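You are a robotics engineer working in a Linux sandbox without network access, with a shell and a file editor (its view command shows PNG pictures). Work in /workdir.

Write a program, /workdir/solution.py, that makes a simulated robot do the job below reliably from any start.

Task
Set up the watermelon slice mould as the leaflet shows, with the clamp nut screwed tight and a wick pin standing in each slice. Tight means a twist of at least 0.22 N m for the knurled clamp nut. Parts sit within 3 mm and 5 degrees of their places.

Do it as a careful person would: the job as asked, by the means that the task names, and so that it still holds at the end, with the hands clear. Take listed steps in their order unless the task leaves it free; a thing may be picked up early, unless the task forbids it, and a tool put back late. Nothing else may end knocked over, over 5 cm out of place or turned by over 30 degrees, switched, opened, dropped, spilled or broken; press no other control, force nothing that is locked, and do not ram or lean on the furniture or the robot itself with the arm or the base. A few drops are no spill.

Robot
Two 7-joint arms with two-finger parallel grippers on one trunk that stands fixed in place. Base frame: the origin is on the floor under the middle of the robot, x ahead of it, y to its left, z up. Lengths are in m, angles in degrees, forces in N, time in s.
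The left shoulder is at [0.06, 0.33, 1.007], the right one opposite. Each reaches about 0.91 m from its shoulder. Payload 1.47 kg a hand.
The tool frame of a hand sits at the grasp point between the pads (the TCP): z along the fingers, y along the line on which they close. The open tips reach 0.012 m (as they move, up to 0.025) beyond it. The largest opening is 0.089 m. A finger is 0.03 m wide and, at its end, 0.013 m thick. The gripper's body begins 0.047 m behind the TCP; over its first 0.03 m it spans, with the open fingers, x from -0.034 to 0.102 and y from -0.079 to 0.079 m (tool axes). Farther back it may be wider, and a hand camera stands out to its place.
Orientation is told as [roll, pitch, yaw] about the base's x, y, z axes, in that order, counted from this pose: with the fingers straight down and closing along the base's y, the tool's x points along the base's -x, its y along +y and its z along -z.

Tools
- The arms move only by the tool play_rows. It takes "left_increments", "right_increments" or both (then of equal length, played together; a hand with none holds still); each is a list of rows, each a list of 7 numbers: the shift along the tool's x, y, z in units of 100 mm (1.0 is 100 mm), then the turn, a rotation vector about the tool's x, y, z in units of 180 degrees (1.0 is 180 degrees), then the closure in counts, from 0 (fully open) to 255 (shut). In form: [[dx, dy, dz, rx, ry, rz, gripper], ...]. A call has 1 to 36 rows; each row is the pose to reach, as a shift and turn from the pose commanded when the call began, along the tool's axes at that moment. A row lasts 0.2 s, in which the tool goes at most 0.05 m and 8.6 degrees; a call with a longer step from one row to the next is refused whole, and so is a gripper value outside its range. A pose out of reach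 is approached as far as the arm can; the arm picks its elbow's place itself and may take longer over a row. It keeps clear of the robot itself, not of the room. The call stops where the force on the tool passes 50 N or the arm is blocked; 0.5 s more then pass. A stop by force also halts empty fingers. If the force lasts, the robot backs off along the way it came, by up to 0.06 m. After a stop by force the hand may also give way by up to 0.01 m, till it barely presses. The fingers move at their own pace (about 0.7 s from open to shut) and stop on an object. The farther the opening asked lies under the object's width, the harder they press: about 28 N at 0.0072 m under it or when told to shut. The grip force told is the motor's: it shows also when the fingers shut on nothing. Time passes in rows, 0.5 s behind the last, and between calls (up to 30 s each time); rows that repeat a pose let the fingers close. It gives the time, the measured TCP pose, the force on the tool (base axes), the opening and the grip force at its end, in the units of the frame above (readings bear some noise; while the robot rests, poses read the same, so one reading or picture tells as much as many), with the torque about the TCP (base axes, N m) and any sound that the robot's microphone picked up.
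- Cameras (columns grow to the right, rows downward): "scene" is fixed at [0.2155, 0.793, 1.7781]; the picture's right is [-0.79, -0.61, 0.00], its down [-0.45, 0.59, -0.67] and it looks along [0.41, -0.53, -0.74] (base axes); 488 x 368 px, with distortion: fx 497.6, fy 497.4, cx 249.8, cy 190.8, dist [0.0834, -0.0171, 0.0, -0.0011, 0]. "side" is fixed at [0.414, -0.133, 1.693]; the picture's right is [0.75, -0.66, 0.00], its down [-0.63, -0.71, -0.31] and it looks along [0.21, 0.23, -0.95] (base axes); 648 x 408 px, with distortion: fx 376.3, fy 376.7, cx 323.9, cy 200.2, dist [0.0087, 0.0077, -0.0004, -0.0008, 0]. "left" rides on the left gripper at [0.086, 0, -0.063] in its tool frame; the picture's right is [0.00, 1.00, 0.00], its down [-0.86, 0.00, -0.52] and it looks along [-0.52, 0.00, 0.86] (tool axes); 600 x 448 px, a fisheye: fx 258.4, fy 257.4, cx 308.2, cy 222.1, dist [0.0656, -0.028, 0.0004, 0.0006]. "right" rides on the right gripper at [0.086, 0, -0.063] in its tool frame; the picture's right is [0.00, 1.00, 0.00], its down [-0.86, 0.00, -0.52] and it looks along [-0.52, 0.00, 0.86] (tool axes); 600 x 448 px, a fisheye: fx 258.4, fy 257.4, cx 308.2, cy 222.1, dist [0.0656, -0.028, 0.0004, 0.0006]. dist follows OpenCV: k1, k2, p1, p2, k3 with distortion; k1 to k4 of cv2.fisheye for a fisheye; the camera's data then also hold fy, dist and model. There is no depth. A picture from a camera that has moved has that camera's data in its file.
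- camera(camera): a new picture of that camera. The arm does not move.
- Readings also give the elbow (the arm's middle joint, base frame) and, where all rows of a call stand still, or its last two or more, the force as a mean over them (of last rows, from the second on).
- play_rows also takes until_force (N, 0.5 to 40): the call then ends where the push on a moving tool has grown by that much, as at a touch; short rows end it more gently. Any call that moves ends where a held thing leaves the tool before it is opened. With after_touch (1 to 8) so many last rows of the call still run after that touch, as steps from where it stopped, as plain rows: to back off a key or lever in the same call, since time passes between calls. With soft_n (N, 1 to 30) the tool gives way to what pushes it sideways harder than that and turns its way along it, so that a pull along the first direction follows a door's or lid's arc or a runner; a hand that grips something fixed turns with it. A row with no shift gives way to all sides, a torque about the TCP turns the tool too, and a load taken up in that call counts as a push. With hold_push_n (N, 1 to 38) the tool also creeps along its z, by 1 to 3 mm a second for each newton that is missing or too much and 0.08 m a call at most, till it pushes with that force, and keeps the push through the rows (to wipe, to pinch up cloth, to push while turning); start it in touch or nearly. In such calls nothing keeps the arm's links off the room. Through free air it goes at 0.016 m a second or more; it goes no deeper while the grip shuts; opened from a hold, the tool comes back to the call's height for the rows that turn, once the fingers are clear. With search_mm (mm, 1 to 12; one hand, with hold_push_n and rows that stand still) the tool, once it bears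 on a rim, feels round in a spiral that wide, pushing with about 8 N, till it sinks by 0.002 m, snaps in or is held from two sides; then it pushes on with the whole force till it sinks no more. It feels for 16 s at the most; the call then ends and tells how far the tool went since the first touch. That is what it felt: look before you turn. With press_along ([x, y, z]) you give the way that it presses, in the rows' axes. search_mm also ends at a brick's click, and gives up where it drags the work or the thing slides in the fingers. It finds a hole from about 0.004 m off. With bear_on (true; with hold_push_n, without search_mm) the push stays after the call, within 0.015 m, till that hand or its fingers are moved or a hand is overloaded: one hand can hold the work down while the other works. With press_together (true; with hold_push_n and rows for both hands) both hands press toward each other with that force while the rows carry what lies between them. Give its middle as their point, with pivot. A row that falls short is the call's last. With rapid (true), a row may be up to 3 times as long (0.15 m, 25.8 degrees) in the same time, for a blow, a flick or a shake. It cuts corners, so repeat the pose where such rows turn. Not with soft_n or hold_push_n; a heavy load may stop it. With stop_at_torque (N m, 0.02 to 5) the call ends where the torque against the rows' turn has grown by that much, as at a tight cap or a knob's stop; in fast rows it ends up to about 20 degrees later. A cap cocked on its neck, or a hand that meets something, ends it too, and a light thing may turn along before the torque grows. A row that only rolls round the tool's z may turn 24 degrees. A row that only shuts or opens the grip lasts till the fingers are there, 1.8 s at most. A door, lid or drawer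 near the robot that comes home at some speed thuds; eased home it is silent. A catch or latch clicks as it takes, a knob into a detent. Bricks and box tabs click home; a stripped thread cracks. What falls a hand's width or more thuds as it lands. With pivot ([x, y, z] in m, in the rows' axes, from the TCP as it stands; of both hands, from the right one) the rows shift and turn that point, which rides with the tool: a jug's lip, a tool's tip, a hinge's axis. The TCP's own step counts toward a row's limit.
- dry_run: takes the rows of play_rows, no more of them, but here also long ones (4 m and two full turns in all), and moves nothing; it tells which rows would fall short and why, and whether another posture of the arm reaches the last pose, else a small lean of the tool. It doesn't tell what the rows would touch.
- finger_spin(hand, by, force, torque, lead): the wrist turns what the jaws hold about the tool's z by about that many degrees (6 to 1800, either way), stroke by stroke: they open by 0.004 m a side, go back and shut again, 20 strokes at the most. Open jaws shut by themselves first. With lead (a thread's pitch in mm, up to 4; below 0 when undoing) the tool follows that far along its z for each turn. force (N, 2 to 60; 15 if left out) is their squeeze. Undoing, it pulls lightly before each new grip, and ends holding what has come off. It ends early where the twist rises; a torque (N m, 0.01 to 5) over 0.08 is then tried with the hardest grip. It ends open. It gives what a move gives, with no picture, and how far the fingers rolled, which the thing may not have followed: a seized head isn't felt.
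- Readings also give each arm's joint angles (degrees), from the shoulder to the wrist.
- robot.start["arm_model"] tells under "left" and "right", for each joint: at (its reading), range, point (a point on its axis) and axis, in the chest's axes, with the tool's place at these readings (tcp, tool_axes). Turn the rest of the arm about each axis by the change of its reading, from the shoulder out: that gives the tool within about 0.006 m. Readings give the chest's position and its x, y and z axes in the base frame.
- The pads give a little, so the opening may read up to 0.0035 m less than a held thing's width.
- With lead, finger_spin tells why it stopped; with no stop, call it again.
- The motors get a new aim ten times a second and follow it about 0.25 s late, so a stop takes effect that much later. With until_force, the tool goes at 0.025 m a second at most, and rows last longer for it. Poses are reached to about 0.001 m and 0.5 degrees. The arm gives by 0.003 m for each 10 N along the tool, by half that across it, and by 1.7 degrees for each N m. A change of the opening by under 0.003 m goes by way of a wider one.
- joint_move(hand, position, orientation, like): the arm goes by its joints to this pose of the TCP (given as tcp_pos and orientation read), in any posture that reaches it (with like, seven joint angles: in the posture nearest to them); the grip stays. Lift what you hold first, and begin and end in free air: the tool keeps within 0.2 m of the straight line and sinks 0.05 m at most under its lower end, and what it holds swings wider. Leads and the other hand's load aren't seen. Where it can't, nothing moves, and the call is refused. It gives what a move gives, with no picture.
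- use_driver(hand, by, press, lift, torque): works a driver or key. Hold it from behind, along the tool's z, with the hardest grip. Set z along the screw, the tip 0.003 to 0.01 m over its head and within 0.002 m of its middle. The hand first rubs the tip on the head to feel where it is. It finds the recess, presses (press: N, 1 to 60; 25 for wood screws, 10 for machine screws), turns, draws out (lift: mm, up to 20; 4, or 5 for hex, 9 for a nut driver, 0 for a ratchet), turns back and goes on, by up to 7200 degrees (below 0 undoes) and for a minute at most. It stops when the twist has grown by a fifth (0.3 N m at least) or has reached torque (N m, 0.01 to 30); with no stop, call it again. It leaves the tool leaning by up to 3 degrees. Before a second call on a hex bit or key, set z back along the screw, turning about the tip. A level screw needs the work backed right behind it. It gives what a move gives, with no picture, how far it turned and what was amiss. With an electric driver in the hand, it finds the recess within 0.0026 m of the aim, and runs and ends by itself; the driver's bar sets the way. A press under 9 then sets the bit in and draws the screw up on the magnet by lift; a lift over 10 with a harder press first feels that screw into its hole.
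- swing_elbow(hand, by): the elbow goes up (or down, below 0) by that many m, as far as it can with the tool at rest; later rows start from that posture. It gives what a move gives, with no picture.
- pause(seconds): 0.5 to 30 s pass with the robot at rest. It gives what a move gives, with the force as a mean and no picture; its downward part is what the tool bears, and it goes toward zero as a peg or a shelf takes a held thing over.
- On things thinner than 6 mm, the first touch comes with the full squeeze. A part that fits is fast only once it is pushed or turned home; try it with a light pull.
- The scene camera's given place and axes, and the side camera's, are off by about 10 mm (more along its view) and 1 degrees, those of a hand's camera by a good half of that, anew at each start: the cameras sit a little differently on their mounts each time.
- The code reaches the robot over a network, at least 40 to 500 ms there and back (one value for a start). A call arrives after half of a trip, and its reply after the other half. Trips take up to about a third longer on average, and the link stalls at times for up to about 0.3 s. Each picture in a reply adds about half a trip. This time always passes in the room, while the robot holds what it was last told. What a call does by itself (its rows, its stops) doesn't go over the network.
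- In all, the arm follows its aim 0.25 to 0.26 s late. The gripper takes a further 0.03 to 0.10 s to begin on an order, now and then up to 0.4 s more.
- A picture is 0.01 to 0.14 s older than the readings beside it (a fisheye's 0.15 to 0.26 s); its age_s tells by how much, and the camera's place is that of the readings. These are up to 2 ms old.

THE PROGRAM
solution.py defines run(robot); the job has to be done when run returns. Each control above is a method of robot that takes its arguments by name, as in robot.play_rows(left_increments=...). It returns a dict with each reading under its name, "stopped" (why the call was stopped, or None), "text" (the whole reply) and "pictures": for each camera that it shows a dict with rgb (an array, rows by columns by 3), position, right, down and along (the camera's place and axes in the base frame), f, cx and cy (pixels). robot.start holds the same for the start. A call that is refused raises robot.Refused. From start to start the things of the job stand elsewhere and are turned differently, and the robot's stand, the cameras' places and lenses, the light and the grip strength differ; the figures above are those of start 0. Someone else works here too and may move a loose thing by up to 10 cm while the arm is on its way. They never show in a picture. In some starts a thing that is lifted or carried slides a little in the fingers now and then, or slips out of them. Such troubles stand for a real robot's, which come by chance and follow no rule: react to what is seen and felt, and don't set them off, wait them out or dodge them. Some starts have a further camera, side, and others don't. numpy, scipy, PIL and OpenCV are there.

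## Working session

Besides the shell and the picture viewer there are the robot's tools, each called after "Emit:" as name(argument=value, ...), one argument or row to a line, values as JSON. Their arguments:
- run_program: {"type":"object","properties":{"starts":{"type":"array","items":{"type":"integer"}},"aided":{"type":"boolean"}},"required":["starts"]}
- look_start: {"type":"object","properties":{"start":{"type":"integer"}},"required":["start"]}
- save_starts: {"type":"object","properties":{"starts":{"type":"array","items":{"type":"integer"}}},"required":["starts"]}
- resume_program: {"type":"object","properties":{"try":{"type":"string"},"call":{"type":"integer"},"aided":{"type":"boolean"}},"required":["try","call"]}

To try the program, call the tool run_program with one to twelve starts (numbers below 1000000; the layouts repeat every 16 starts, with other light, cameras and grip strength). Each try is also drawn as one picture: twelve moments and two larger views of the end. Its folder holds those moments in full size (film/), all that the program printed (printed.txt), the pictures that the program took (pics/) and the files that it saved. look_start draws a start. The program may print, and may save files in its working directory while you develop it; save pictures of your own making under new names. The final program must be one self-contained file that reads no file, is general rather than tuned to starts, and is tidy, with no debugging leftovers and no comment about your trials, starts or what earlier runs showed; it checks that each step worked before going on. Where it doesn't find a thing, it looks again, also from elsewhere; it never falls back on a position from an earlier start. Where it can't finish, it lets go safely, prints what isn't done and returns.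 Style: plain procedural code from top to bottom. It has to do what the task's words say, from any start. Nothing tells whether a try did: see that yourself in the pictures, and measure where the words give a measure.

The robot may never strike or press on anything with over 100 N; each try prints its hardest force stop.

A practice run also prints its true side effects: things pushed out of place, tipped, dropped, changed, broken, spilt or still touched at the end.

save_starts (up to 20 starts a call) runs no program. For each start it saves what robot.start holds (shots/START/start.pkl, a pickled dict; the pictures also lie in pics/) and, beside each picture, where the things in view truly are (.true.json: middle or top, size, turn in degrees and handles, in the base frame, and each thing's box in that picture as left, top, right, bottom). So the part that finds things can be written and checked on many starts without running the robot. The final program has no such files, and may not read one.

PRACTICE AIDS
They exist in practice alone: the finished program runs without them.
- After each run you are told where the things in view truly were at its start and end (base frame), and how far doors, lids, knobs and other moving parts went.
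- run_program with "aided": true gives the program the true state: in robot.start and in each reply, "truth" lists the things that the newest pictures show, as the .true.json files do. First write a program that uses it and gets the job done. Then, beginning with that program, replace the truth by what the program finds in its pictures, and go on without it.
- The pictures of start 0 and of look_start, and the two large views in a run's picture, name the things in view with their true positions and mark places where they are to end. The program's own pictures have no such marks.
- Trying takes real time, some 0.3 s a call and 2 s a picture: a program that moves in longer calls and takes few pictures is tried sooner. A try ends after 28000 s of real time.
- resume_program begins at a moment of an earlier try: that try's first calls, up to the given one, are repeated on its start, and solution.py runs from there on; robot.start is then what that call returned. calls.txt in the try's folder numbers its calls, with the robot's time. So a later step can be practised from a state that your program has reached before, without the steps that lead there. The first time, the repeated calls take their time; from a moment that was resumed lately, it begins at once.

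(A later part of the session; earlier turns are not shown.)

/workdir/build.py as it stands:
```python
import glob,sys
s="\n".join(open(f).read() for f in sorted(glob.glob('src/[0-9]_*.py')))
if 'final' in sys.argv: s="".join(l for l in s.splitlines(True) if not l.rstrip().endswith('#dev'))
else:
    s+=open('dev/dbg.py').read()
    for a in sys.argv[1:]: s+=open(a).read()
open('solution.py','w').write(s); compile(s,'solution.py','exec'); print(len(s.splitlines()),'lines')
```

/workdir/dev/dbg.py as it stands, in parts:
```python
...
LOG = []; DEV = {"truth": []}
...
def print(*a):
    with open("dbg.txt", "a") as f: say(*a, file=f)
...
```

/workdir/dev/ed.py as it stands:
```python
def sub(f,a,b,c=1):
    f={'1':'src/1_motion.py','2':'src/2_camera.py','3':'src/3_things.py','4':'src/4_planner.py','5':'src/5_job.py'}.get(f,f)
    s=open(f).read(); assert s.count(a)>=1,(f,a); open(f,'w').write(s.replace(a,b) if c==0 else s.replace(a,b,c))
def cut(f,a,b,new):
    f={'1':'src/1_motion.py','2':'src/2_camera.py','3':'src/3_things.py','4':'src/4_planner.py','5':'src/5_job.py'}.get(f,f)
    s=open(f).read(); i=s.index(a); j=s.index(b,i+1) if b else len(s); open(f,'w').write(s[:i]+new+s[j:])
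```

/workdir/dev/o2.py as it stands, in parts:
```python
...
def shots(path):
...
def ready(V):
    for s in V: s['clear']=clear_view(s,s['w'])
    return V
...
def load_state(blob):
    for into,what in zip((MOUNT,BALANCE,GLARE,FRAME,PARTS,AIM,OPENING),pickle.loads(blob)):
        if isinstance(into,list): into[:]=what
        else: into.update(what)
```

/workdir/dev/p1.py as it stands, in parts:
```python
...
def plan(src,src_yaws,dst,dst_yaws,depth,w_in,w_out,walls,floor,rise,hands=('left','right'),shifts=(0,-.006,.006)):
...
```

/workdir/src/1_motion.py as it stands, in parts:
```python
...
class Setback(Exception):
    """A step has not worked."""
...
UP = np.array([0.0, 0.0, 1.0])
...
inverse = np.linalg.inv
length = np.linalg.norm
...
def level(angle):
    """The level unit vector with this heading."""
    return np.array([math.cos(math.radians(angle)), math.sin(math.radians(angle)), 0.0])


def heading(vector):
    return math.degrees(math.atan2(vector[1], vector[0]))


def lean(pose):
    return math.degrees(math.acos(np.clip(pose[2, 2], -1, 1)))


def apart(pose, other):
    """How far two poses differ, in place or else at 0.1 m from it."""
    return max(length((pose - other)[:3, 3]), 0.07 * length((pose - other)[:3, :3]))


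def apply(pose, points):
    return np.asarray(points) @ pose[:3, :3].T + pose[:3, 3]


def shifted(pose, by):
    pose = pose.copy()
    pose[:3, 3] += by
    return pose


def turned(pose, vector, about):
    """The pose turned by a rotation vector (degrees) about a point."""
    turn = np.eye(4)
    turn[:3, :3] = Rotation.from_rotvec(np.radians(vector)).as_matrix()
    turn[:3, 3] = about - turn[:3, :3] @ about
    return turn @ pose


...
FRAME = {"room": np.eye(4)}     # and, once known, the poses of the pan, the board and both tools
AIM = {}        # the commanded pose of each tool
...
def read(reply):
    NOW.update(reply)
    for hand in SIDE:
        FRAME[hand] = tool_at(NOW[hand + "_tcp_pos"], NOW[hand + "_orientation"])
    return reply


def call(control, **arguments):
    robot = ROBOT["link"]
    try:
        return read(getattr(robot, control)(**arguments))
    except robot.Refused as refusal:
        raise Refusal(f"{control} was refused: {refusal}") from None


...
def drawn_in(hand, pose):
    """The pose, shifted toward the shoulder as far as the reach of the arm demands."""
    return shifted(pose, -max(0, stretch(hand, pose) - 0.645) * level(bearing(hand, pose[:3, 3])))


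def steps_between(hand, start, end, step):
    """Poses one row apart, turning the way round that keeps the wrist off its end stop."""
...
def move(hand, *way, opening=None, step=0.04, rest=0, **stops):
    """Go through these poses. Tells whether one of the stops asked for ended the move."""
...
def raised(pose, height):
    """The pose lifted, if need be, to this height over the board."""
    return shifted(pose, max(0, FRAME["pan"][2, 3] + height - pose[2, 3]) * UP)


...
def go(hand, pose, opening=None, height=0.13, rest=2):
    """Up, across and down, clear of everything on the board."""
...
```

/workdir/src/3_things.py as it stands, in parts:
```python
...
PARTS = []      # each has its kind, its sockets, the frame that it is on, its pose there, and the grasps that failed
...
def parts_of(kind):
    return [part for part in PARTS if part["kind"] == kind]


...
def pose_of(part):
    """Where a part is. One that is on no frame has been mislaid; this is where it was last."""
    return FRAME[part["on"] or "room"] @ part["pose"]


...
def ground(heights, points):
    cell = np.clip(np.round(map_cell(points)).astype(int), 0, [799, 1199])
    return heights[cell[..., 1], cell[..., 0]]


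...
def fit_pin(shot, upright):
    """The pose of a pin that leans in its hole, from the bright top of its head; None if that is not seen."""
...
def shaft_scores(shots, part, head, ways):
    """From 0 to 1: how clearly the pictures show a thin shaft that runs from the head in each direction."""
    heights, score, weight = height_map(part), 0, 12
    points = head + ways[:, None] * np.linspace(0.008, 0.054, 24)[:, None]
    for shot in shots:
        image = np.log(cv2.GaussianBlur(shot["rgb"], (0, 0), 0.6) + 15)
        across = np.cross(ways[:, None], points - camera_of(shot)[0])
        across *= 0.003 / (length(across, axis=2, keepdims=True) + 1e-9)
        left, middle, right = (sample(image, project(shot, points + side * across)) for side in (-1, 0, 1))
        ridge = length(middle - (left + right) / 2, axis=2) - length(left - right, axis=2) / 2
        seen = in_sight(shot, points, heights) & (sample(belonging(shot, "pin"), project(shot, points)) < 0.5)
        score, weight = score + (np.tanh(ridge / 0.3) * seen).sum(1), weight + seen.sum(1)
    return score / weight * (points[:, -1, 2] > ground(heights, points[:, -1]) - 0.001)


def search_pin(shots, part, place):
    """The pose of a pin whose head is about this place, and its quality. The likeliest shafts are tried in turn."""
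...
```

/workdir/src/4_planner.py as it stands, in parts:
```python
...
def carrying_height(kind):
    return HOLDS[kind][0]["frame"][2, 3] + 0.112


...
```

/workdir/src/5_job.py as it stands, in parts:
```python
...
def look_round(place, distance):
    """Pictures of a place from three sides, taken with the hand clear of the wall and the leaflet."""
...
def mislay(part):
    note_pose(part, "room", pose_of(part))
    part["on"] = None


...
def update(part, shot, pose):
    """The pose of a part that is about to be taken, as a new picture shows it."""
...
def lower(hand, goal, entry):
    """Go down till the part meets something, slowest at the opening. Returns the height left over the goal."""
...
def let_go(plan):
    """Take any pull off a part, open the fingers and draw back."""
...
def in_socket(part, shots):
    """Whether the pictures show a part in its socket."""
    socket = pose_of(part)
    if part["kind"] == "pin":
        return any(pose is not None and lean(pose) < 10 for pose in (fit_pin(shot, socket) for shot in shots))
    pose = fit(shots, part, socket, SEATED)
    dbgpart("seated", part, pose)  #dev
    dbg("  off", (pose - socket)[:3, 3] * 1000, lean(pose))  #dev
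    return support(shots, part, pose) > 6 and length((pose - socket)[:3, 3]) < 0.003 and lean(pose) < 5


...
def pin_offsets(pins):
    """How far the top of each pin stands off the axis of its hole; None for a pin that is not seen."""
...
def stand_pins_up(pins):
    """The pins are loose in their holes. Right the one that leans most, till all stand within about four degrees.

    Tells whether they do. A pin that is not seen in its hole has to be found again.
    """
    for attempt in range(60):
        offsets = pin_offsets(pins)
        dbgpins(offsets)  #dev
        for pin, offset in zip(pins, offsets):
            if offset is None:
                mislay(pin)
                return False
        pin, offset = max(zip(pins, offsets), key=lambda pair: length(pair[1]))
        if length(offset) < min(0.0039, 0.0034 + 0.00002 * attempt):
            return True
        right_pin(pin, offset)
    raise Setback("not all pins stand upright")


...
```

```bash
cd /workdir && cat > dev/x12.py <<'E'

# ---- deliberate drops early on the way to the pan
put_in0=put_in
def put_in(part,plan):
    if "rng" not in DEV:
        s=LOG[0][1]; DEV["rng"]=np.random.default_rng(int(abs(s["left_elbow"][0]*1e4+s["right_elbow"][1]*1e5+s["left_tcp_pos"][2]*1e6)))
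        r=DEV["rng"]; DEV["victims"]=[int(r.choice([0,7]))]+[int(v) for v in r.choice([1,2,3,4,5,6],2,replace=False)]+[int(v) for v in r.choice(range(8,14),2,replace=False)]; print("DROP plan",DEV["victims"])
    rng=DEV["rng"]; hand,kind=plan["hand"],part["kind"]; n=[p is part for p in PARTS].index(True)
    if n in DEV["victims"] and plan["into"]=="pan":
        DEV["victims"].remove(n); h=carrying_height(kind)
        poses=[AIM[hand]]
        for p in (drawn_in(hand,raised(AIM[hand],h)),drawn_in(hand,raised(plan["end"]@inverse(part["pose"]),h))): poses+=steps_between(hand,poses[-1],p,0.04)
        ok=[i for i,p in enumerate(poses) if i>0 and length((p-FRAME["pan"])[:2,3])>0.105]
        if ok:
            i=int(rng.choice(ok)); move(hand,*poses[1:i+1]); move(hand,opening=plan["hold"]["coming"]+0.006); call("pause",seconds=1.5)
            print("DROP",kind,i,(apply(inverse(FRAME["board"]),poses[i][:3,3])*1000).round()); raise Setback("dropped")
    put_in0(part,plan)
E
python3 build.py dev/x12.py; cat dev/sum.sh
```

```text
1856 lines
#!/bin/bash
# compact story of a run folder
grep -E "^(DROP|RESULT|PLAN|Trying|Not|!! [TC]|END|SHOVE|MAKE|Stopped|The )" $1/dbg.txt | grep -v "^PLAN.*seat hold.*lean 0 $" | grep -v "Trying again: dropped" | grep -v "RESULT ok .* 0$" | sed -E 's/; the commanded pose is now the measured one//; s/\(array\(//; s/  +/ /g; s/\[ /[/g' | cut -c1-${2:-150}
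```

Emit:
run_program(
  starts=[1000,1001,1003,1005,1007,1010,1012,1014],
  aided=true,
)

```text
start 1000: the program ran to its end; ended at 1466 s after 608 calls; force stops 0; side effects: none; picture: runs/044_start1000/film.png
truly, at the start (base frame, m): grooved mould core middle [0.721, 0.256, 0.755], turned -24.0 degrees; mould divider middle [0.655, 0.385, 0.763], turned 0.0 degrees; mould divider middle [0.655, 0.349, 0.763], turned 0.0 degrees; mould divider middle [0.655, 0.313, 0.763], turned 0.0 degrees; mould divider middle [0.655, 0.277, 0.763], turned 0.0 degrees; mould divider middle [0.655, 0.241, 0.763], turned 0.0 degrees; mould divider middle [0.655, 0.205, 0.763], turned 0.0 degrees; wick pin middle [0.584, -0.081, 0.769], turned 0.0 degrees; wick pin middle [0.586, -0.136, 0.769], turned 0.0 degrees; wick pin middle [0.585, -0.189, 0.769], turned 0.0 degrees; wick pin middle [0.645, -0.079, 0.769], turned 0.0 degrees; wick pin middle [0.645, -0.134, 0.769], turned 0.0 degrees; wick pin middle [0.644, -0.19, 0.769], turned 0.0 degrees; knurled clamp nut middle [0.777, -0.167, 0.758], turned -147.0 degrees; slice mould pan middle [0.635, 0.08, 0.768], turned -90.0 degrees; mould board middle [0.685, 0.08, 0.743], turned -90.0 degrees
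truly, at the end (base frame, m): grooved mould core middle [0.636, 0.08, 0.77], turned -31.0 degrees; mould divider middle [0.6, 0.101, 0.778], turned -30.0 degrees; mould divider middle [0.599, 0.058, 0.778], turned 30.0 degrees; mould divider middle [0.636, 0.123, 0.778], turned 90.0 degrees; mould divider middle [0.673, 0.101, 0.778], turned 30.0 degrees; mould divider middle [0.673, 0.059, 0.778], turned -30.0 degrees; mould divider middle [0.636, 0.037, 0.778], turned -90.0 degrees; wick pin middle [0.612, 0.123, 0.774], turned 14.0 degrees; wick pin middle [0.587, 0.08, 0.774], turned 15.0 degrees; wick pin middle [0.612, 0.039, 0.774], turned 15.0 degrees; wick pin middle [0.659, 0.122, 0.774], turned 60.0 degrees; wick pin middle [0.682, 0.08, 0.774], turned 167.0 degrees; wick pin middle [0.659, 0.037, 0.774], turned 76.0 degrees; knurled clamp nut middle [0.635, 0.08, 0.805], turned -112.0 degrees

start 1001: the program ran to its end; ended at 1181 s after 547 calls; force stops 0; side effects: none; picture: runs/044_start1001/film.png
truly, at the start (base frame, m): grooved mould core middle [0.556, 0.34, 0.755], turned 129.0 degrees; mould divider middle [0.655, 0.385, 0.763], turned 0.0 degrees; mould divider middle [0.655, 0.349, 0.763], turned 0.0 degrees; mould divider middle [0.655, 0.313, 0.763], turned 0.0 degrees; mould divider middle [0.655, 0.277, 0.763], turned 0.0 degrees; mould divider middle [0.655, 0.241, 0.763], turned 0.0 degrees; mould divider middle [0.655, 0.205, 0.763], turned 0.0 degrees; wick pin middle [0.584, -0.081, 0.769], turned 0.0 degrees; wick pin middle [0.586, -0.136, 0.769], turned 0.0 degrees; wick pin middle [0.585, -0.189, 0.769], turned 0.0 degrees; wick pin middle [0.645, -0.079, 0.769], turned 0.0 degrees; wick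 pin middle [0.645, -0.134, 0.769], turned 0.0 degrees; wick pin middle [0.644, -0.19, 0.769], turned 0.0 degrees; knurled clamp nut middle [0.7, -0.223, 0.758], turned 179.0 degrees; slice mould pan middle [0.635, 0.08, 0.768], turned -90.0 degrees; mould board middle [0.685, 0.08, 0.743], turned -90.0 degrees
truly, at the end (base frame, m): grooved mould core middle [0.637, 0.079, 0.77], turned 90.0 degrees; mould divider middle [0.599, 0.1, 0.778], turned -30.0 degrees; mould divider middle [0.599, 0.058, 0.778], turned 29.0 degrees; mould divider middle [0.637, 0.121, 0.778], turned -90.0 degrees; mould divider middle [0.673, 0.1, 0.778], turned 30.0 degrees; mould divider middle [0.673, 0.058, 0.778], turned -30.0 degrees; mould divider middle [0.636, 0.037, 0.778], turned -90.0 degrees; wick pin middle [0.612, 0.122, 0.774], turned 14.0 degrees; wick pin middle [0.589, 0.079, 0.774], turned 13.0 degrees; wick pin middle [0.614, 0.037, 0.774], turned 14.0 degrees; wick pin middle [0.66, 0.122, 0.774], turned 0.0 degrees; wick pin middle [0.685, 0.078, 0.774], turned 30.0 degrees; wick pin middle [0.66, 0.039, 0.774], turned 75.0 degrees; knurled clamp nut middle [0.637, 0.079, 0.805], turned -147.0 degrees

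start 1003: the program ran to its end; ended at 1109 s after 497 calls; force stops 0; side effects: none; picture: runs/044_start1003/film.png
truly, at the start (base frame, m): grooved mould core middle [0.677, 0.305, 0.755], turned -18.0 degrees; mould divider middle [0.755, 0.385, 0.763], turned 0.0 degrees; mould divider middle [0.755, 0.349, 0.763], turned 0.0 degrees; mould divider middle [0.755, 0.313, 0.763], turned 0.0 degrees; mould divider middle [0.755, 0.277, 0.763], turned 0.0 degrees; mould divider middle [0.755, 0.241, 0.763], turned 0.0 degrees; mould divider middle [0.755, 0.205, 0.763], turned 0.0 degrees; wick pin middle [0.684, -0.081, 0.769], turned 0.0 degrees; wick pin middle [0.686, -0.136, 0.769], turned 0.0 degrees; wick pin middle [0.685, -0.189, 0.769], turned 0.0 degrees; wick pin middle [0.745, -0.079, 0.769], turned 0.0 degrees; wick pin middle [0.745, -0.134, 0.769], turned 0.0 degrees; wick pin middle [0.744, -0.19, 0.769], turned 0.0 degrees; knurled clamp nut middle [0.859, 0.178, 0.758], turned 153.0 degrees; slice mould pan middle [0.735, 0.08, 0.768], turned -90.0 degrees
truly, at the end (base frame, m): grooved mould core middle [0.736, 0.08, 0.77], turned -30.0 degrees; mould divider middle [0.699, 0.101, 0.778], turned -30.0 degrees; mould divider middle [0.699, 0.059, 0.778], turned 30.0 degrees; mould divider middle [0.736, 0.123, 0.778], turned -90.0 degrees; mould divider middle [0.772, 0.102, 0.778], turned 30.0 degrees; mould divider middle [0.772, 0.059, 0.778], turned -30.0 degrees; mould divider middle [0.735, 0.038, 0.778], turned -90.0 degrees; wick pin middle [0.71, 0.122, 0.774], turned 0.0 degrees; wick pin middle [0.687, 0.081, 0.774], turned 15.0 degrees; wick pin middle [0.71, 0.039, 0.774], turned 15.0 degrees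; wick pin middle [0.76, 0.123, 0.774], turned 60.0 degrees; wick pin middle [0.784, 0.079, 0.774], turned 1.0 degrees; wick pin middle [0.759, 0.037, 0.774], turned 169.0 degrees; knurled clamp nut middle [0.736, 0.08, 0.805], turned 149.0 degrees

start 1005: the program ran to its end; ended at 1331 s after 579 calls; force stops 0; side effects: mould pin4 on the floor; picture: runs/044_start1005/film.png
truly, at the start (base frame, m): grooved mould core middle [0.578, 0.256, 0.755], turned 106.0 degrees; mould divider middle [0.655, 0.435, 0.763], turned 0.0 degrees; mould divider middle [0.655, 0.399, 0.763], turned 0.0 degrees; mould divider middle [0.655, 0.363, 0.763], turned 0.0 degrees; mould divider middle [0.655, 0.327, 0.763], turned 0.0 degrees; mould divider middle [0.655, 0.291, 0.763], turned 0.0 degrees; mould divider middle [0.655, 0.255, 0.763], turned 0.0 degrees; wick pin middle [0.584, -0.031, 0.769], turned 0.0 degrees; wick pin middle [0.586, -0.086, 0.769], turned 0.0 degrees; wick pin middle [0.585, -0.139, 0.769], turned 0.0 degrees; wick pin middle [0.645, -0.029, 0.769], turned 0.0 degrees; wick pin middle [0.645, -0.084, 0.769], turned 0.0 degrees; wick pin middle [0.644, -0.14, 0.769], turned 0.0 degrees; knurled clamp nut middle [0.784, -0.084, 0.758], turned -10.0 degrees; slice mould pan middle [0.635, 0.13, 0.768], turned -90.0 degrees
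truly, at the end (base frame, m): grooved mould core middle [0.635, 0.13, 0.77], turned 90.0 degrees; mould divider middle [0.599, 0.152, 0.778], turned -30.0 degrees; mould divider middle [0.597, 0.109, 0.778], turned 30.0 degrees; mould divider middle [0.635, 0.173, 0.778], turned -90.0 degrees; mould divider middle [0.672, 0.151, 0.778], turned 30.0 degrees; mould divider middle [0.672, 0.109, 0.778], turned -30.0 degrees; mould divider middle [0.635, 0.087, 0.778], turned -91.0 degrees; wick pin middle [0.614, 0.171, 0.774], turned 0.0 degrees; wick pin middle [0.586, -0.086, 0.769], turned 0.0 degrees; wick pin middle [0.586, -0.139, 0.769], turned 0.0 degrees; wick pin middle [0.661, 0.173, 0.774], turned 101.0 degrees; wick pin middle [0.615, -0.19, 0.006], turned 47.0 degrees; wick pin middle [0.644, -0.14, 0.769], turned 0.0 degrees; knurled clamp nut middle [0.635, 0.13, 0.805], turned 28.0 degrees

start 1007: the program ran to its end; ended at 1430 s after 632 calls; force stops 0; side effects: none; picture: runs/044_start1007/film.png
truly, at the start (base frame, m): grooved mould core middle [0.807, -0.064, 0.755], turned -60.0 degrees; mould divider middle [0.705, 0.435, 0.763], turned 0.0 degrees; mould divider middle [0.705, 0.399, 0.763], turned 0.0 degrees; mould divider middle [0.705, 0.363, 0.763], turned 0.0 degrees; mould divider middle [0.705, 0.327, 0.763], turned 0.0 degrees; mould divider middle [0.705, 0.291, 0.763], turned 0.0 degrees; mould divider middle [0.705, 0.255, 0.763], turned 0.0 degrees; wick pin middle [0.634, -0.031, 0.769], turned 0.0 degrees; wick pin middle [0.636, -0.086, 0.769], turned 0.0 degrees; wick pin middle [0.635, -0.139, 0.769], turned 0.0 degrees; wick pin middle [0.695, -0.029, 0.769], turned 0.0 degrees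; wick pin middle [0.695, -0.084, 0.769], turned 0.0 degrees; wick pin middle [0.694, -0.14, 0.769], turned 0.0 degrees; knurled clamp nut middle [0.686, -0.192, 0.758], turned -117.0 degrees; slice mould pan middle [0.685, 0.13, 0.768], turned -90.0 degrees; mould board middle [0.735, 0.13, 0.743], turned -90.0 degrees
truly, at the end (base frame, m): grooved mould core middle [0.685, 0.129, 0.77], turned -30.0 degrees; mould divider middle [0.648, 0.15, 0.778], turned -30.0 degrees; mould divider middle [0.648, 0.109, 0.778], turned 29.0 degrees; mould divider middle [0.685, 0.173, 0.778], turned -90.0 degrees; mould divider middle [0.721, 0.151, 0.778], turned 30.0 degrees; mould divider middle [0.722, 0.108, 0.778], turned -30.0 degrees; mould divider middle [0.685, 0.087, 0.778], turned -90.0 degrees; wick pin middle [0.659, 0.172, 0.774], turned 0.0 degrees; wick pin middle [0.636, 0.129, 0.774], turned 0.0 degrees; wick pin middle [0.661, 0.087, 0.774], turned 97.0 degrees; wick pin middle [0.708, 0.173, 0.774], turned -63.0 degrees; wick pin middle [0.733, 0.128, 0.774], turned 14.0 degrees; wick pin middle [0.709, 0.089, 0.774], turned 45.0 degrees; knurled clamp nut middle [0.685, 0.13, 0.805], turned -144.0 degrees

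start 1010: the program ran to its end; ended at 1146 s after 501 calls; force stops 0; side effects: none; picture: runs/044_start1010/film.png
truly, at the start (base frame, m): grooved mould core middle [0.673, 0.364, 0.747], turned 0.0 degrees; mould divider middle [0.705, 0.285, 0.763], turned 0.0 degrees; mould divider middle [0.705, 0.249, 0.763], turned 0.0 degrees; mould divider middle [0.705, 0.213, 0.763], turned 0.0 degrees; mould divider middle [0.705, 0.177, 0.763], turned 0.0 degrees; mould divider middle [0.705, 0.141, 0.763], turned 0.0 degrees; mould divider middle [0.705, 0.105, 0.763], turned 0.0 degrees; wick pin middle [0.634, -0.181, 0.769], turned 0.0 degrees; wick pin middle [0.636, -0.236, 0.769], turned 0.0 degrees; wick pin middle [0.635, -0.289, 0.769], turned 0.0 degrees; wick pin middle [0.695, -0.179, 0.769], turned 0.0 degrees; wick pin middle [0.695, -0.234, 0.769], turned 0.0 degrees; wick pin middle [0.694, -0.29, 0.769], turned 0.0 degrees; knurled clamp nut middle [0.853, 0.194, 0.758], turned 31.0 degrees; slice mould pan middle [0.685, -0.02, 0.768], turned -90.0 degrees; mould board middle [0.735, -0.02, 0.743], turned -90.0 degrees
truly, at the end (base frame, m): grooved mould core middle [0.685, -0.021, 0.77], turned -90.0 degrees; mould divider middle [0.649, 0.001, 0.778], turned -30.0 degrees; mould divider middle [0.648, -0.042, 0.778], turned 30.0 degrees; mould divider middle [0.684, 0.022, 0.778], turned -90.0 degrees; mould divider middle [0.722, 0.0, 0.778], turned 30.0 degrees; mould divider middle [0.722, -0.042, 0.778], turned -30.0 degrees; mould divider middle [0.685, -0.064, 0.778], turned -90.0 degrees; wick pin middle [0.66, 0.022, 0.774], turned -45.0 degrees; wick pin middle [0.635, -0.021, 0.774], turned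 14.0 degrees; wick pin middle [0.659, -0.063, 0.774], turned 28.0 degrees; wick pin middle [0.707, 0.021, 0.774], turned 14.0 degrees; wick pin middle [0.733, -0.02, 0.774], turned -2.0 degrees; wick pin middle [0.709, -0.063, 0.774], turned -31.0 degrees; knurled clamp nut middle [0.684, -0.021, 0.805], turned 28.0 degrees

start 1012: the program ran to its end; ended at 1233 s after 527 calls; force stops 0; side effects: none; picture: runs/044_start1012/film.png
truly, at the start (base frame, m): grooved mould core middle [0.722, 0.264, 0.755], turned -125.0 degrees; mould divider middle [0.655, 0.385, 0.763], turned 0.0 degrees; mould divider middle [0.655, 0.349, 0.763], turned 0.0 degrees; mould divider middle [0.655, 0.313, 0.763], turned 0.0 degrees; mould divider middle [0.655, 0.277, 0.763], turned 0.0 degrees; mould divider middle [0.655, 0.241, 0.763], turned 0.0 degrees; mould divider middle [0.655, 0.205, 0.763], turned 0.0 degrees; wick pin middle [0.584, -0.081, 0.769], turned 0.0 degrees; wick pin middle [0.586, -0.136, 0.769], turned 0.0 degrees; wick pin middle [0.585, -0.189, 0.769], turned 0.0 degrees; wick pin middle [0.645, -0.079, 0.769], turned 0.0 degrees; wick pin middle [0.645, -0.134, 0.769], turned 0.0 degrees; wick pin middle [0.644, -0.19, 0.769], turned 0.0 degrees; knurled clamp nut middle [0.836, 0.206, 0.758], turned -82.0 degrees; slice mould pan middle [0.635, 0.08, 0.768], turned -90.0 degrees; mould board middle [0.685, 0.08, 0.743], turned -90.0 degrees
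truly, at the end (base frame, m): grooved mould core middle [0.636, 0.08, 0.77], turned -150.0 degrees; mould divider middle [0.6, 0.101, 0.778], turned -30.0 degrees; mould divider middle [0.598, 0.058, 0.778], turned 30.0 degrees; mould divider middle [0.636, 0.122, 0.778], turned -90.0 degrees; mould divider middle [0.673, 0.101, 0.778], turned 30.0 degrees; mould divider middle [0.673, 0.059, 0.778], turned -29.0 degrees; mould divider middle [0.636, 0.037, 0.778], turned -90.0 degrees; wick pin middle [0.61, 0.122, 0.774], turned 15.0 degrees; wick pin middle [0.587, 0.079, 0.774], turned 15.0 degrees; wick pin middle [0.614, 0.046, 0.768], turned 36.0 degrees; wick pin middle [0.659, 0.122, 0.774], turned 60.0 degrees; wick pin middle [0.682, 0.081, 0.774], turned -13.0 degrees; wick pin middle [0.66, 0.037, 0.774], turned 75.0 degrees; knurled clamp nut middle [0.636, 0.08, 0.805], turned -103.0 degrees

start 1014: the program ran to its end; ended at 1306 s after 530 calls; force stops 0; side effects: mould pin0 on the floor; picture: runs/044_start1014/film.png
truly, at the start (base frame, m): grooved mould core middle [0.799, 0.214, 0.755], turned 121.0 degrees; mould divider middle [0.655, 0.335, 0.763], turned 0.0 degrees; mould divider middle [0.655, 0.299, 0.763], turned 0.0 degrees; mould divider middle [0.655, 0.263, 0.763], turned 0.0 degrees; mould divider middle [0.655, 0.227, 0.763], turned 0.0 degrees; mould divider middle [0.655, 0.191, 0.763], turned 0.0 degrees; mould divider middle [0.655, 0.155, 0.763], turned 0.0 degrees; wick pin middle [0.584, -0.131, 0.769], turned 0.0 degrees; wick pin middle [0.586, -0.186, 0.769], turned 0.0 degrees; wick pin middle [0.585, -0.239, 0.769], turned 0.0 degrees; wick pin middle [0.645, -0.129, 0.769],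 turned 0.0 degrees; wick pin middle [0.645, -0.184, 0.769], turned 0.0 degrees; wick pin middle [0.644, -0.24, 0.769], turned 0.0 degrees; knurled clamp nut middle [0.733, 0.254, 0.758], turned -106.0 degrees; slice mould pan middle [0.635, 0.03, 0.768], turned -90.0 degrees; mould board middle [0.685, 0.03, 0.743], turned -90.0 degrees
truly, at the end (base frame, m): grooved mould core middle [0.636, 0.03, 0.77], turned 88.0 degrees; mould divider middle [0.599, 0.051, 0.778], turned -30.0 degrees; mould divider middle [0.598, 0.008, 0.778], turned -150.0 degrees; mould divider middle [0.636, 0.072, 0.778], turned -89.0 degrees; mould divider middle [0.672, 0.051, 0.778], turned 31.0 degrees; mould divider middle [0.672, 0.008, 0.778], turned -30.0 degrees; mould divider middle [0.635, -0.013, 0.778], turned -89.0 degrees; wick pin middle [0.579, -0.063, 0.006], turned -66.0 degrees; wick pin middle [0.586, -0.186, 0.769], turned 0.0 degrees; wick pin middle [0.586, -0.239, 0.769], turned 0.0 degrees; wick pin middle [0.662, 0.072, 0.774], turned 13.0 degrees; wick pin middle [0.646, -0.184, 0.769], turned 0.0 degrees; wick pin middle [0.644, -0.241, 0.769], turned 0.0 degrees; knurled clamp nut middle [0.635, 0.03, 0.805], turned -111.0 degrees
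```

```bash
cd /workdir && for s in 1005 1014 1012; do echo == $s; dev/sum.sh runs/044_start$s 150 | tail -22; done; for s in 1000 1001 1003 1007 1010; do echo == $s;  dev/sum.sh runs/044_start$s 110 | grep -E "DROP [cdnp][oiu]|Trying|SHOVE|Not"; done
```

```text
== 1005
DROP divider 1 [17. 269. 110.]
!! TROUBLE c187 t369 []
The nut is tightened with 0.34 N m.
DROP pin 4 [14. -110. 167.]
!! TROUBLE c317 t643 [([-96, -74, 6], -111.0, 90)]
PLAN pin 8 c333 t678 left over hold [0. 0. 12.] [0. 11. 158.] - [0. 24.] [0.509 0.068 0.744] lean 89 
DROP pin 3 [17. -180. 167.]
!! TROUBLE c389 t804 [([-119, -75, -3], 4.0, 90)]
PLAN pin 10 c407 t843 NONE [[0.001, 0.998, 0.055, 0.515], [-0.015, 0.055, -0.998, 0.086], [-1.0, 0.0, 0.015, 0.735]]
SHOVE left [0. 0. 162.] [-0.0091 -0.0338 0. ]
PLAN pin 10 c427 t919 NONE [[0.001, 0.998, 0.055, 0.515], [-0.015, 0.055, -0.998, 0.084], [-1.0, 0.0, 0.015, 0.735]]
SHOVE left [0. 0. 177.] [-0.0091 0.0338 0. ]
PLAN pin 10 c446 t994 NONE [[0.001, 0.998, 0.055, 0.515], [-0.025, 0.055, -0.998, 0.085], [-1.0, -0.0, 0.025, 0.735]]
SHOVE left [0. 0. 177.] [-0.0338 -0.0091 0. ]
PLAN pin 10 c465 t1069 left over hold [0. 0. 23.] [0. 10. 93.] - [-0. 24.] [0.505 0.083 0.736] lean 90 
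Trying again: the pin is not between the fingers
!! TROUBLE c475 t1101 [([-125, -78, -5], 25.0, 84)]
Trying again: stopped in row 3 (left hand): the held thing left the tool
Trying again: the pin was not found
Trying again: the pin was not found
Stopped, since the pin was not found. Not done: standing the wick pins.
END t1331
== 1014
DROP plan [7, 5, 6, 12, 9]
DROP divider 5 [-4. 160. 148.]
!! TROUBLE c128 t280 [([4, 133, 15], 12.0, 90)]
PLAN divider 5 c142 t316 left over hold [0. 0. 16.] [-0. -0. -78.] - [0. 21.] [0.634 0.186 0.754] lean 90 
DROP divider 6 [-11. 164. 148.]
!! TROUBLE c180 t406 [([-1, 189, 15], -16.0, 90)]
PLAN divider 6 c194 t441 left over hold [0. 0. 16.] [-0. -0. 74.] - [0. 21.] [0.627 0.196 0.754] lean 90 
DROP nut 2 [96. 225. 142.]
!! TROUBLE c235 t535 [([97, 223, 19], -106.0, 0)]
The nut is tightened with 0.34 N m.
DROP pin 2 [-55. -155. 167.]
!! TROUBLE c353 t810 [([-56, -93, -733], -66.0, 90)]
Trying again: the pin was not found
PLAN pin 9 c428 t1026 left seat hold [0. 0. 55.] [35. 66. -127.] [0. -45. -90.] [0. 21.] [0.91 0.017 0.845] lean 114 
Trying again: the pin is not where it was
!! TROUBLE c432 t1040 [([-56, -93, -733], -66.0, 90)]
Trying again: the pin was not found
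Trying again: the pin was not found
Stopped, since the pin was not found. Not done: standing the wick pins.
END t1305
== 1012
DROP plan [7, 3, 2, 13, 10]
DROP divider 3 [21. 125. 148.]
!! TROUBLE c78 t180 []
DROP divider 4 [24. 126. 148.]
!! TROUBLE c120 t275 [([20, 153, 15], 14.0, 90)]
PLAN divider 3 c134 t310 left over hold [0. 0. 16.] [-0. 0. 104.] - [0. 21.] [0.661 0.21 0.754] lean 90 
DROP nut 2 [194. 126. 142.]
!! TROUBLE c220 t490 [([203, 133, 19], -82.0, 0)]
The nut is tightened with 0.34 N m.
DROP pin 4 [22. -144. 167.]
!! TROUBLE c358 t808 [([7, -213, 24], -12.0, 90)]
PLAN pin 10 c372 t843 right over hold [0. 0. 23.] [-0. 3. 78.] - [0. 24.] [0.636 -0.164 0.761] lean 88 
DROP pin 1 [-57. -272. 131.]
!! TROUBLE c437 t996 [([-40, -268, 40], -2.0, 21)]
PLAN pin 13 c482 t1117 right seat hold [0. 0. 55.] [0. -23. -147.] [0. 15. -150.] [4. 19.] [0.575 -0.204 0.758] lean 38 
PLAN pin 13 c486 t1144 right seat hold [0. 0. 55.] [0. -23. -153.] [0. 15. -150.] [4. 19.] [0.573 -0.201 0.758] lean 38 
PLAN pin 13 c491 t1157 right seat hold [0. 0. 55.] [0. -23. -161.] [0. 15. -150.] [4. 19.] [0.572 -0.196 0.758] lean 38 
The mould is set up.
END t1233
== 1000
DROP core 1 [93. 173. 101.]
DROP divider 1 [17. 197. 110.]
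DROP divider 3 [16. 216. 148.]
DROP pin 3 [15. -180. 167.]
DROP pin 1 [-57. -272. 131.]
== 1001
DROP core 5 [-48. 149. 135.]
DROP divider 3 [16. 216. 148.]
DROP divider 2 [17. 269. 148.]
DROP pin 2 [11. -160. 167.]
DROP pin 2 [9. -215. 167.]
== 1003
Trying again: the core is not where it was
DROP core 1 [-61. 124. 97.]
DROP divider 1 [16. 161. 110.]
DROP divider 1 [16. 197. 110.]
DROP pin 2 [8. -213. 167.]
DROP pin 5 [15. -158. 167.]
== 1007
DROP core 1 [116. -194. 96.]
DROP divider 2 [17. 233. 148.]
DROP divider 1 [17. 305. 110.]
DROP pin 1 [4. -156. 131.]
DROP pin 3 [-52. -234. 167.]
Trying again: stopped in row 18 (right hand): the held thing left the tool
Trying again: stopped in row 21 (left hand): the held thing left the tool
== 1010
DROP divider 1 [16. 125. 110.]
DROP divider 2 [17. 233. 148.]
DROP nut 2 [165. 214. 142.]
DROP pin 3 [15. -180. 167.]
DROP pin 2 [-57. -270. 167.]
```

```bash
cd /workdir && sed -n '/TROUBLE c437/,$p' runs/044_start1012/dbg.txt | cut -c1-170 | grep -v "   pan" | tail -62; python3 - <<'E'
import pickle,numpy as np,cv2
L=pickle.load(open('/workdir/runs/044_start1012/log.pkl','rb'))
sn=[d for t,d in L if t.startswith('snap')]
print(len(sn))
ims=[list(sn[i]['pictures'].values())[0]['rgb'] for i in (-12,-11,-10,-9,-8,-1)]
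ims=[im[40:380,100:500] for im in ims]
m=np.vstack([np.hstack(ims[:3]),np.hstack(ims[3:])])
cv2.imwrite('/workdir/v/a.png',m[:,:,::-1])
print([(t['centre'],t['tilt']) for t in sn[-1]['truth'] if 'pin' in t['name']])
E
```

```text
search pin [ 0.6033 -0.1859  0.8003] 0.437663197517395
   off aim c453 t1048 err [ 0.8 -6.5 -1.7] F [-0.5, 0.5, -0.6] Mz 0.0 w 0.0155
  [pic 99 left]
  [pic 100 left]
  [pic 101 left]
  [pic 102 left]
  [pic 103 left]
  [pic 104 left]
  ## call 467 left hand out of reach, approached as far as the arm can: row 1
  elbow [9.5, 23.7, -18.6, 92.9, 16.8, 63.1, 100.0] [ 0.1  0.5 -0.5]
  [pic 105 right]
  [pic 106 right]
  [pic 107 right]
  ## call 475 right hand out of reach, approached as far as the arm can: row 1
  elbow [-2.9, 30.2, 30.7, 85.8, -24.4, 67.5, -96.2] [0.1 0.7 1.1]
  [pic 108 right]
  [pic 109 right]
  [pic 110 right]
  pin 0.19032200068643648 0.6390532544378699
search pin [ 0.6026 -0.1857  0.7999] 0.4758050017160912
   found pin true-est [ 4.8  5.9 -2.2] dyaw -4.7 tilt 21 est 38.3
PLAN pin 13 c482 t1117 right seat hold [ 0.  0. 55.] [   0.  -23. -147.] [   0.   15. -150.] [ 4. 19.] [ 0.575 -0.204  0.758] lean 38 
  [pic 111 right]
  match [48.] [0.7083]
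   update pin true-est [ 6.3  6.9 -2.2] dyaw -3.0 tilt 21 est 38.3
  [pic 112 right]
  match [61.] [0.7213]
   update pin true-est [ 5.   4.3 -2.2] dyaw 1.4 tilt 21 est 38.3
PLAN pin 13 c486 t1144 right seat hold [ 0.  0. 55.] [   0.  -23. -153.] [   0.   15. -150.] [ 4. 19.] [ 0.573 -0.201  0.758] lean 38 
  [pic 113 right]
  match [48.] [0.7083]
   update pin true-est [ 5.1  3.6 -2.2] dyaw 3.4 tilt 21 est 38.3
  [pic 114 right]
  match [59.] [0.7288]
   update pin true-est [ 5.6  2.4 -2.2] dyaw -5.7 tilt 21 est 38.3
PLAN pin 13 c491 t1157 right seat hold [ 0.  0. 55.] [   0.  -23. -161.] [   0.   15. -150.] [ 4. 19.] [ 0.572 -0.196  0.758] lean 38 
  [pic 115 right]
  match [48.] [0.7083]
   update pin true-est [ 8.1  3.2 -2.2] dyaw -4.5 tilt 21 est 38.3
  [pic 116 right]
  match [60.] [0.75]
   update pin true-est [ 8.   3.  -2.2] dyaw -2.9 tilt 21 est 38.3
   at c498 t1177 err [-0.1  0.2 -0.2] F [-0.2, 1.1, 0.1] Mz 0.02 w 0.0276
   shut c499 t1178 err [-0.1  0.3  0.1] F [-0.2, 0.4, -0.4] Mz -0.02 w 0.0119
   lifted pin true-est [ 7.6  2.5 -2. ] dyaw -1.9 tilt 21 est 38.3
  [pic 117 right]
   hover pin true-est [6.5 4.6 3.9] dyaw -1.6 tilt 18 est 0.3
   down 5.5 c504 t1188 err [1.3 0.4 0. ] F [-0.3, -0.5, 0.5] Mz 0.01 w 0.0119
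   down 5.3 c505 t1189 err [2.2 1.  0.3] F [-0.4, -0.1, 1.8] Mz 0.02 w 0.0119
   in pin true-est [6.3 3.9 4.1] dyaw -1.6 tilt 17 est 0.1
  [pic 118 right]
   off aim c510 t1200 err [ 1.3  1.3 -4.4] F [0.5, 0.9, 0.2] Mz 0.0 w 0.0155
  [pic 119 left]
OFFS t1201 1.5 5.5 5.8 5.2 2.8 3.0 | 1 6 6 6 2 63
  [pic 120 left]
OFFS t1210 1.5 5.5 2.9 5.2 2.9 3.0 | 1 6 3 6 3 63
  [pic 121 left]
OFFS t1219 1.5 3.1 3.2 5.3 2.9 2.4 | 1 3 3 6 3 63
  [pic 122 left]
OFFS t1227 1.5 3.4 3.2 2.2 3.1 2.9 | 2 3 4 2 3 63
The mould is set up.
END t1233
123
[([0.61, 0.122, 0.774], 3), ([0.587, 0.079, 0.774], 2), ([0.614, 0.046, 0.768], 63), ([0.659, 0.122, 0.774], 2), ([0.682, 0.081, 0.774], 4), ([0.66, 0.037, 0.774], 3)]
```

View /workdir/v/a.png

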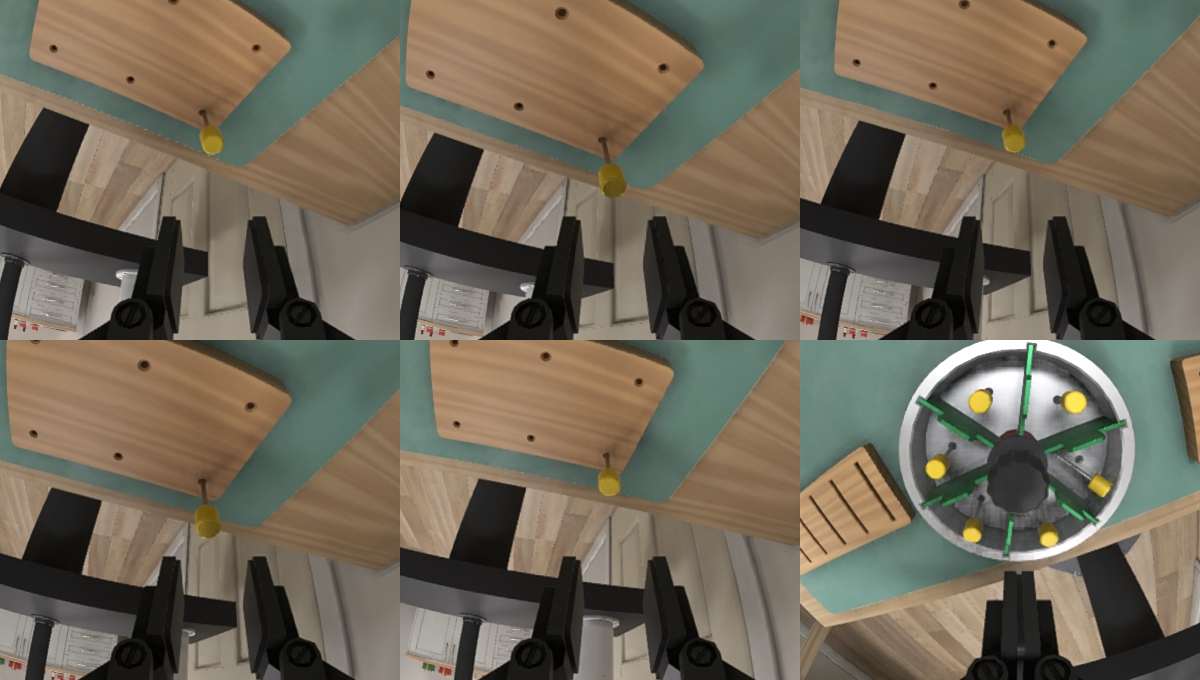

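```bash
cd /workdir && python3 - <<'E'
exec(open('dev/ed.py').read())
sub('5','''    """Whether the pictures show a part in its socket."""
    socket = pose_of(part)
    if part["kind"] == "pin":
        return any(pose is not None and lean(pose) < 10 for pose in (fit_pin(shot, socket) for shot in shots))
''','''    """Whether the pictures show a part in its socket. Of several pictures of a pin, two have to agree."""
    socket = pose_of(part)
    if part["kind"] == "pin":
        poses = [pose for shot in shots if (pose := fit_pin(shot, socket)) is not None and lean(pose) < 10]
        dbg("  agree", len(shots), [round(1000 * apart(*pair), 1) for pair in itertools.combinations(poses, 2)])  #dev
        return len(poses) == len(shots) == 1 or any(apart(*pair) < 0.005 for pair in itertools.combinations(poses, 2))
''')
sub('5','''    for attempt in range(60):
        offsets = pin_offsets(pins)
''','''    shots = look_round(apply(FRAME["pan"], 0.065 * UP), 0.17)
    for pin in pins:
        if not in_socket(pin, shots):
            mislay(pin)
            return False
    for attempt in range(60):
        offsets = pin_offsets(pins)
''')
sub('3','''    return score / weight * (points[:, -1, 2] > ground(heights, points[:, -1]) - 0.001)
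''','''    tips = points[:, -1]
    holes = np.array([(FRAME[frame] @ socket)[:3, 3] for pin in parts_of("pin")
                      for frame, socket in pin["sockets"].items() if pin["on"] != frame])
    in_hole = (length(tips[:, None, :2] - holes[:, :2], axis=2) < 0.004).any(1)
    return score / weight * (in_hole | (tips[:, 2] > ground(heights, tips) - 0.001))
''')
E
cat dev/k7.py; cat > dev/r5.py <<'E'
exec(open('dev/o2.py').read())
def dbg(*a): print(*a)
V=shots('runs/044_start1012/log.pkl')
i=[k for k,s in enumerate(V) if s['time']<1117.5][-1]
close=ready(V[i-2:i+1]); load_state(close[-1]['state'])
part=[p for p in PARTS if p['on'] is None][0]
p,q=search_pin(close,part,np.array([0.6026,-0.1857,0.7999])); print(q,lean(p),apply(p,0.03*UP),[(t['centre'],t['tilt']) for t in close[-1]['truth'] if 'pin' in t['name'] and t['tilt']>9])
E
python3 dev/r5.py
```

```text
exec(open('dev/o2.py').read())
def dbg(*a): pass
C=[c for c in pickle.load(open('v/pins.pkl','rb')) if c['run']=='037_start628']
for c in (C[2],C[4],C[7]):
    V=[dict(s,rgb=s['rgb'].astype(np.float32)) for s in c['shots']]; load_state(V[-1]['state']); ready(V)
    part=[p for p in PARTS if p['kind']=='pin' and p['on'] is None][0]
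    t0=time.time(); pose,q=search_pin(V,part,c['place']); note_pose(part,'room',pose); t1=time.time()
    for att in (0,1):
        hand,tool,stroke=plan_drag(part,att)
        P=inverse(FRAME['pan'])
        print(lean(pose),q,apply(P,middle_of('pin',pose)),hand,apply(P,apply(tool,0.025*UP)),angles_of(tool).round(),stroke,clearance(obstacles_of(part),apply(tool,hand_pieces(0,0))),t1-t0,time.time()-t1)
  pin 0.7083633909834192 0.8765432098765432
1.3148148148148149 22.036247024704995 [ 0.5939 -0.1881  0.7777] [([0.595, -0.188, 0.779], 21)]
```

```bash
cd /workdir && cat > dev/x13.py <<'E'

# ---- one pin is set down beside its hole
put_in0=put_in
def put_in(part,plan):
    if "rng" not in DEV:
        s=LOG[0][1]; DEV["rng"]=np.random.default_rng(int(abs(s["left_elbow"][0]*1e4+s["right_elbow"][1]*1e5+s["left_tcp_pos"][2]*1e6)))
        DEV["victims"]=[int(DEV["rng"].choice(range(8,14)))]; print("DROP plan",DEV["victims"])
    rng=DEV["rng"]; hand,kind=plan["hand"],part["kind"]; n=[p is part for p in PARTS].index(True)
    if n in DEV["victims"] and plan["into"]=="pan":
        DEV["victims"].remove(n); socket=inverse(FRAME["pan"])@plan["end"]
        out=heading((plan["end"]-FRAME["pan"])[:3,3])+rng.uniform(-70,70)
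        end=shifted(turned(plan["end"],6*level(out+90),plan["end"][:3,3]),-0.006*level(out)+0.01*UP)@inverse(part["pose"])
        go(hand,shifted(end,0.03*UP),height=carrying_height(kind)); lower(hand,end,0)
        print("DROP beside"); part.update(on="pan",pose=socket); return let_go(plan)
    put_in0(part,plan)
E
python3 build.py dev/x13.py
```

```text
1865 lines
```

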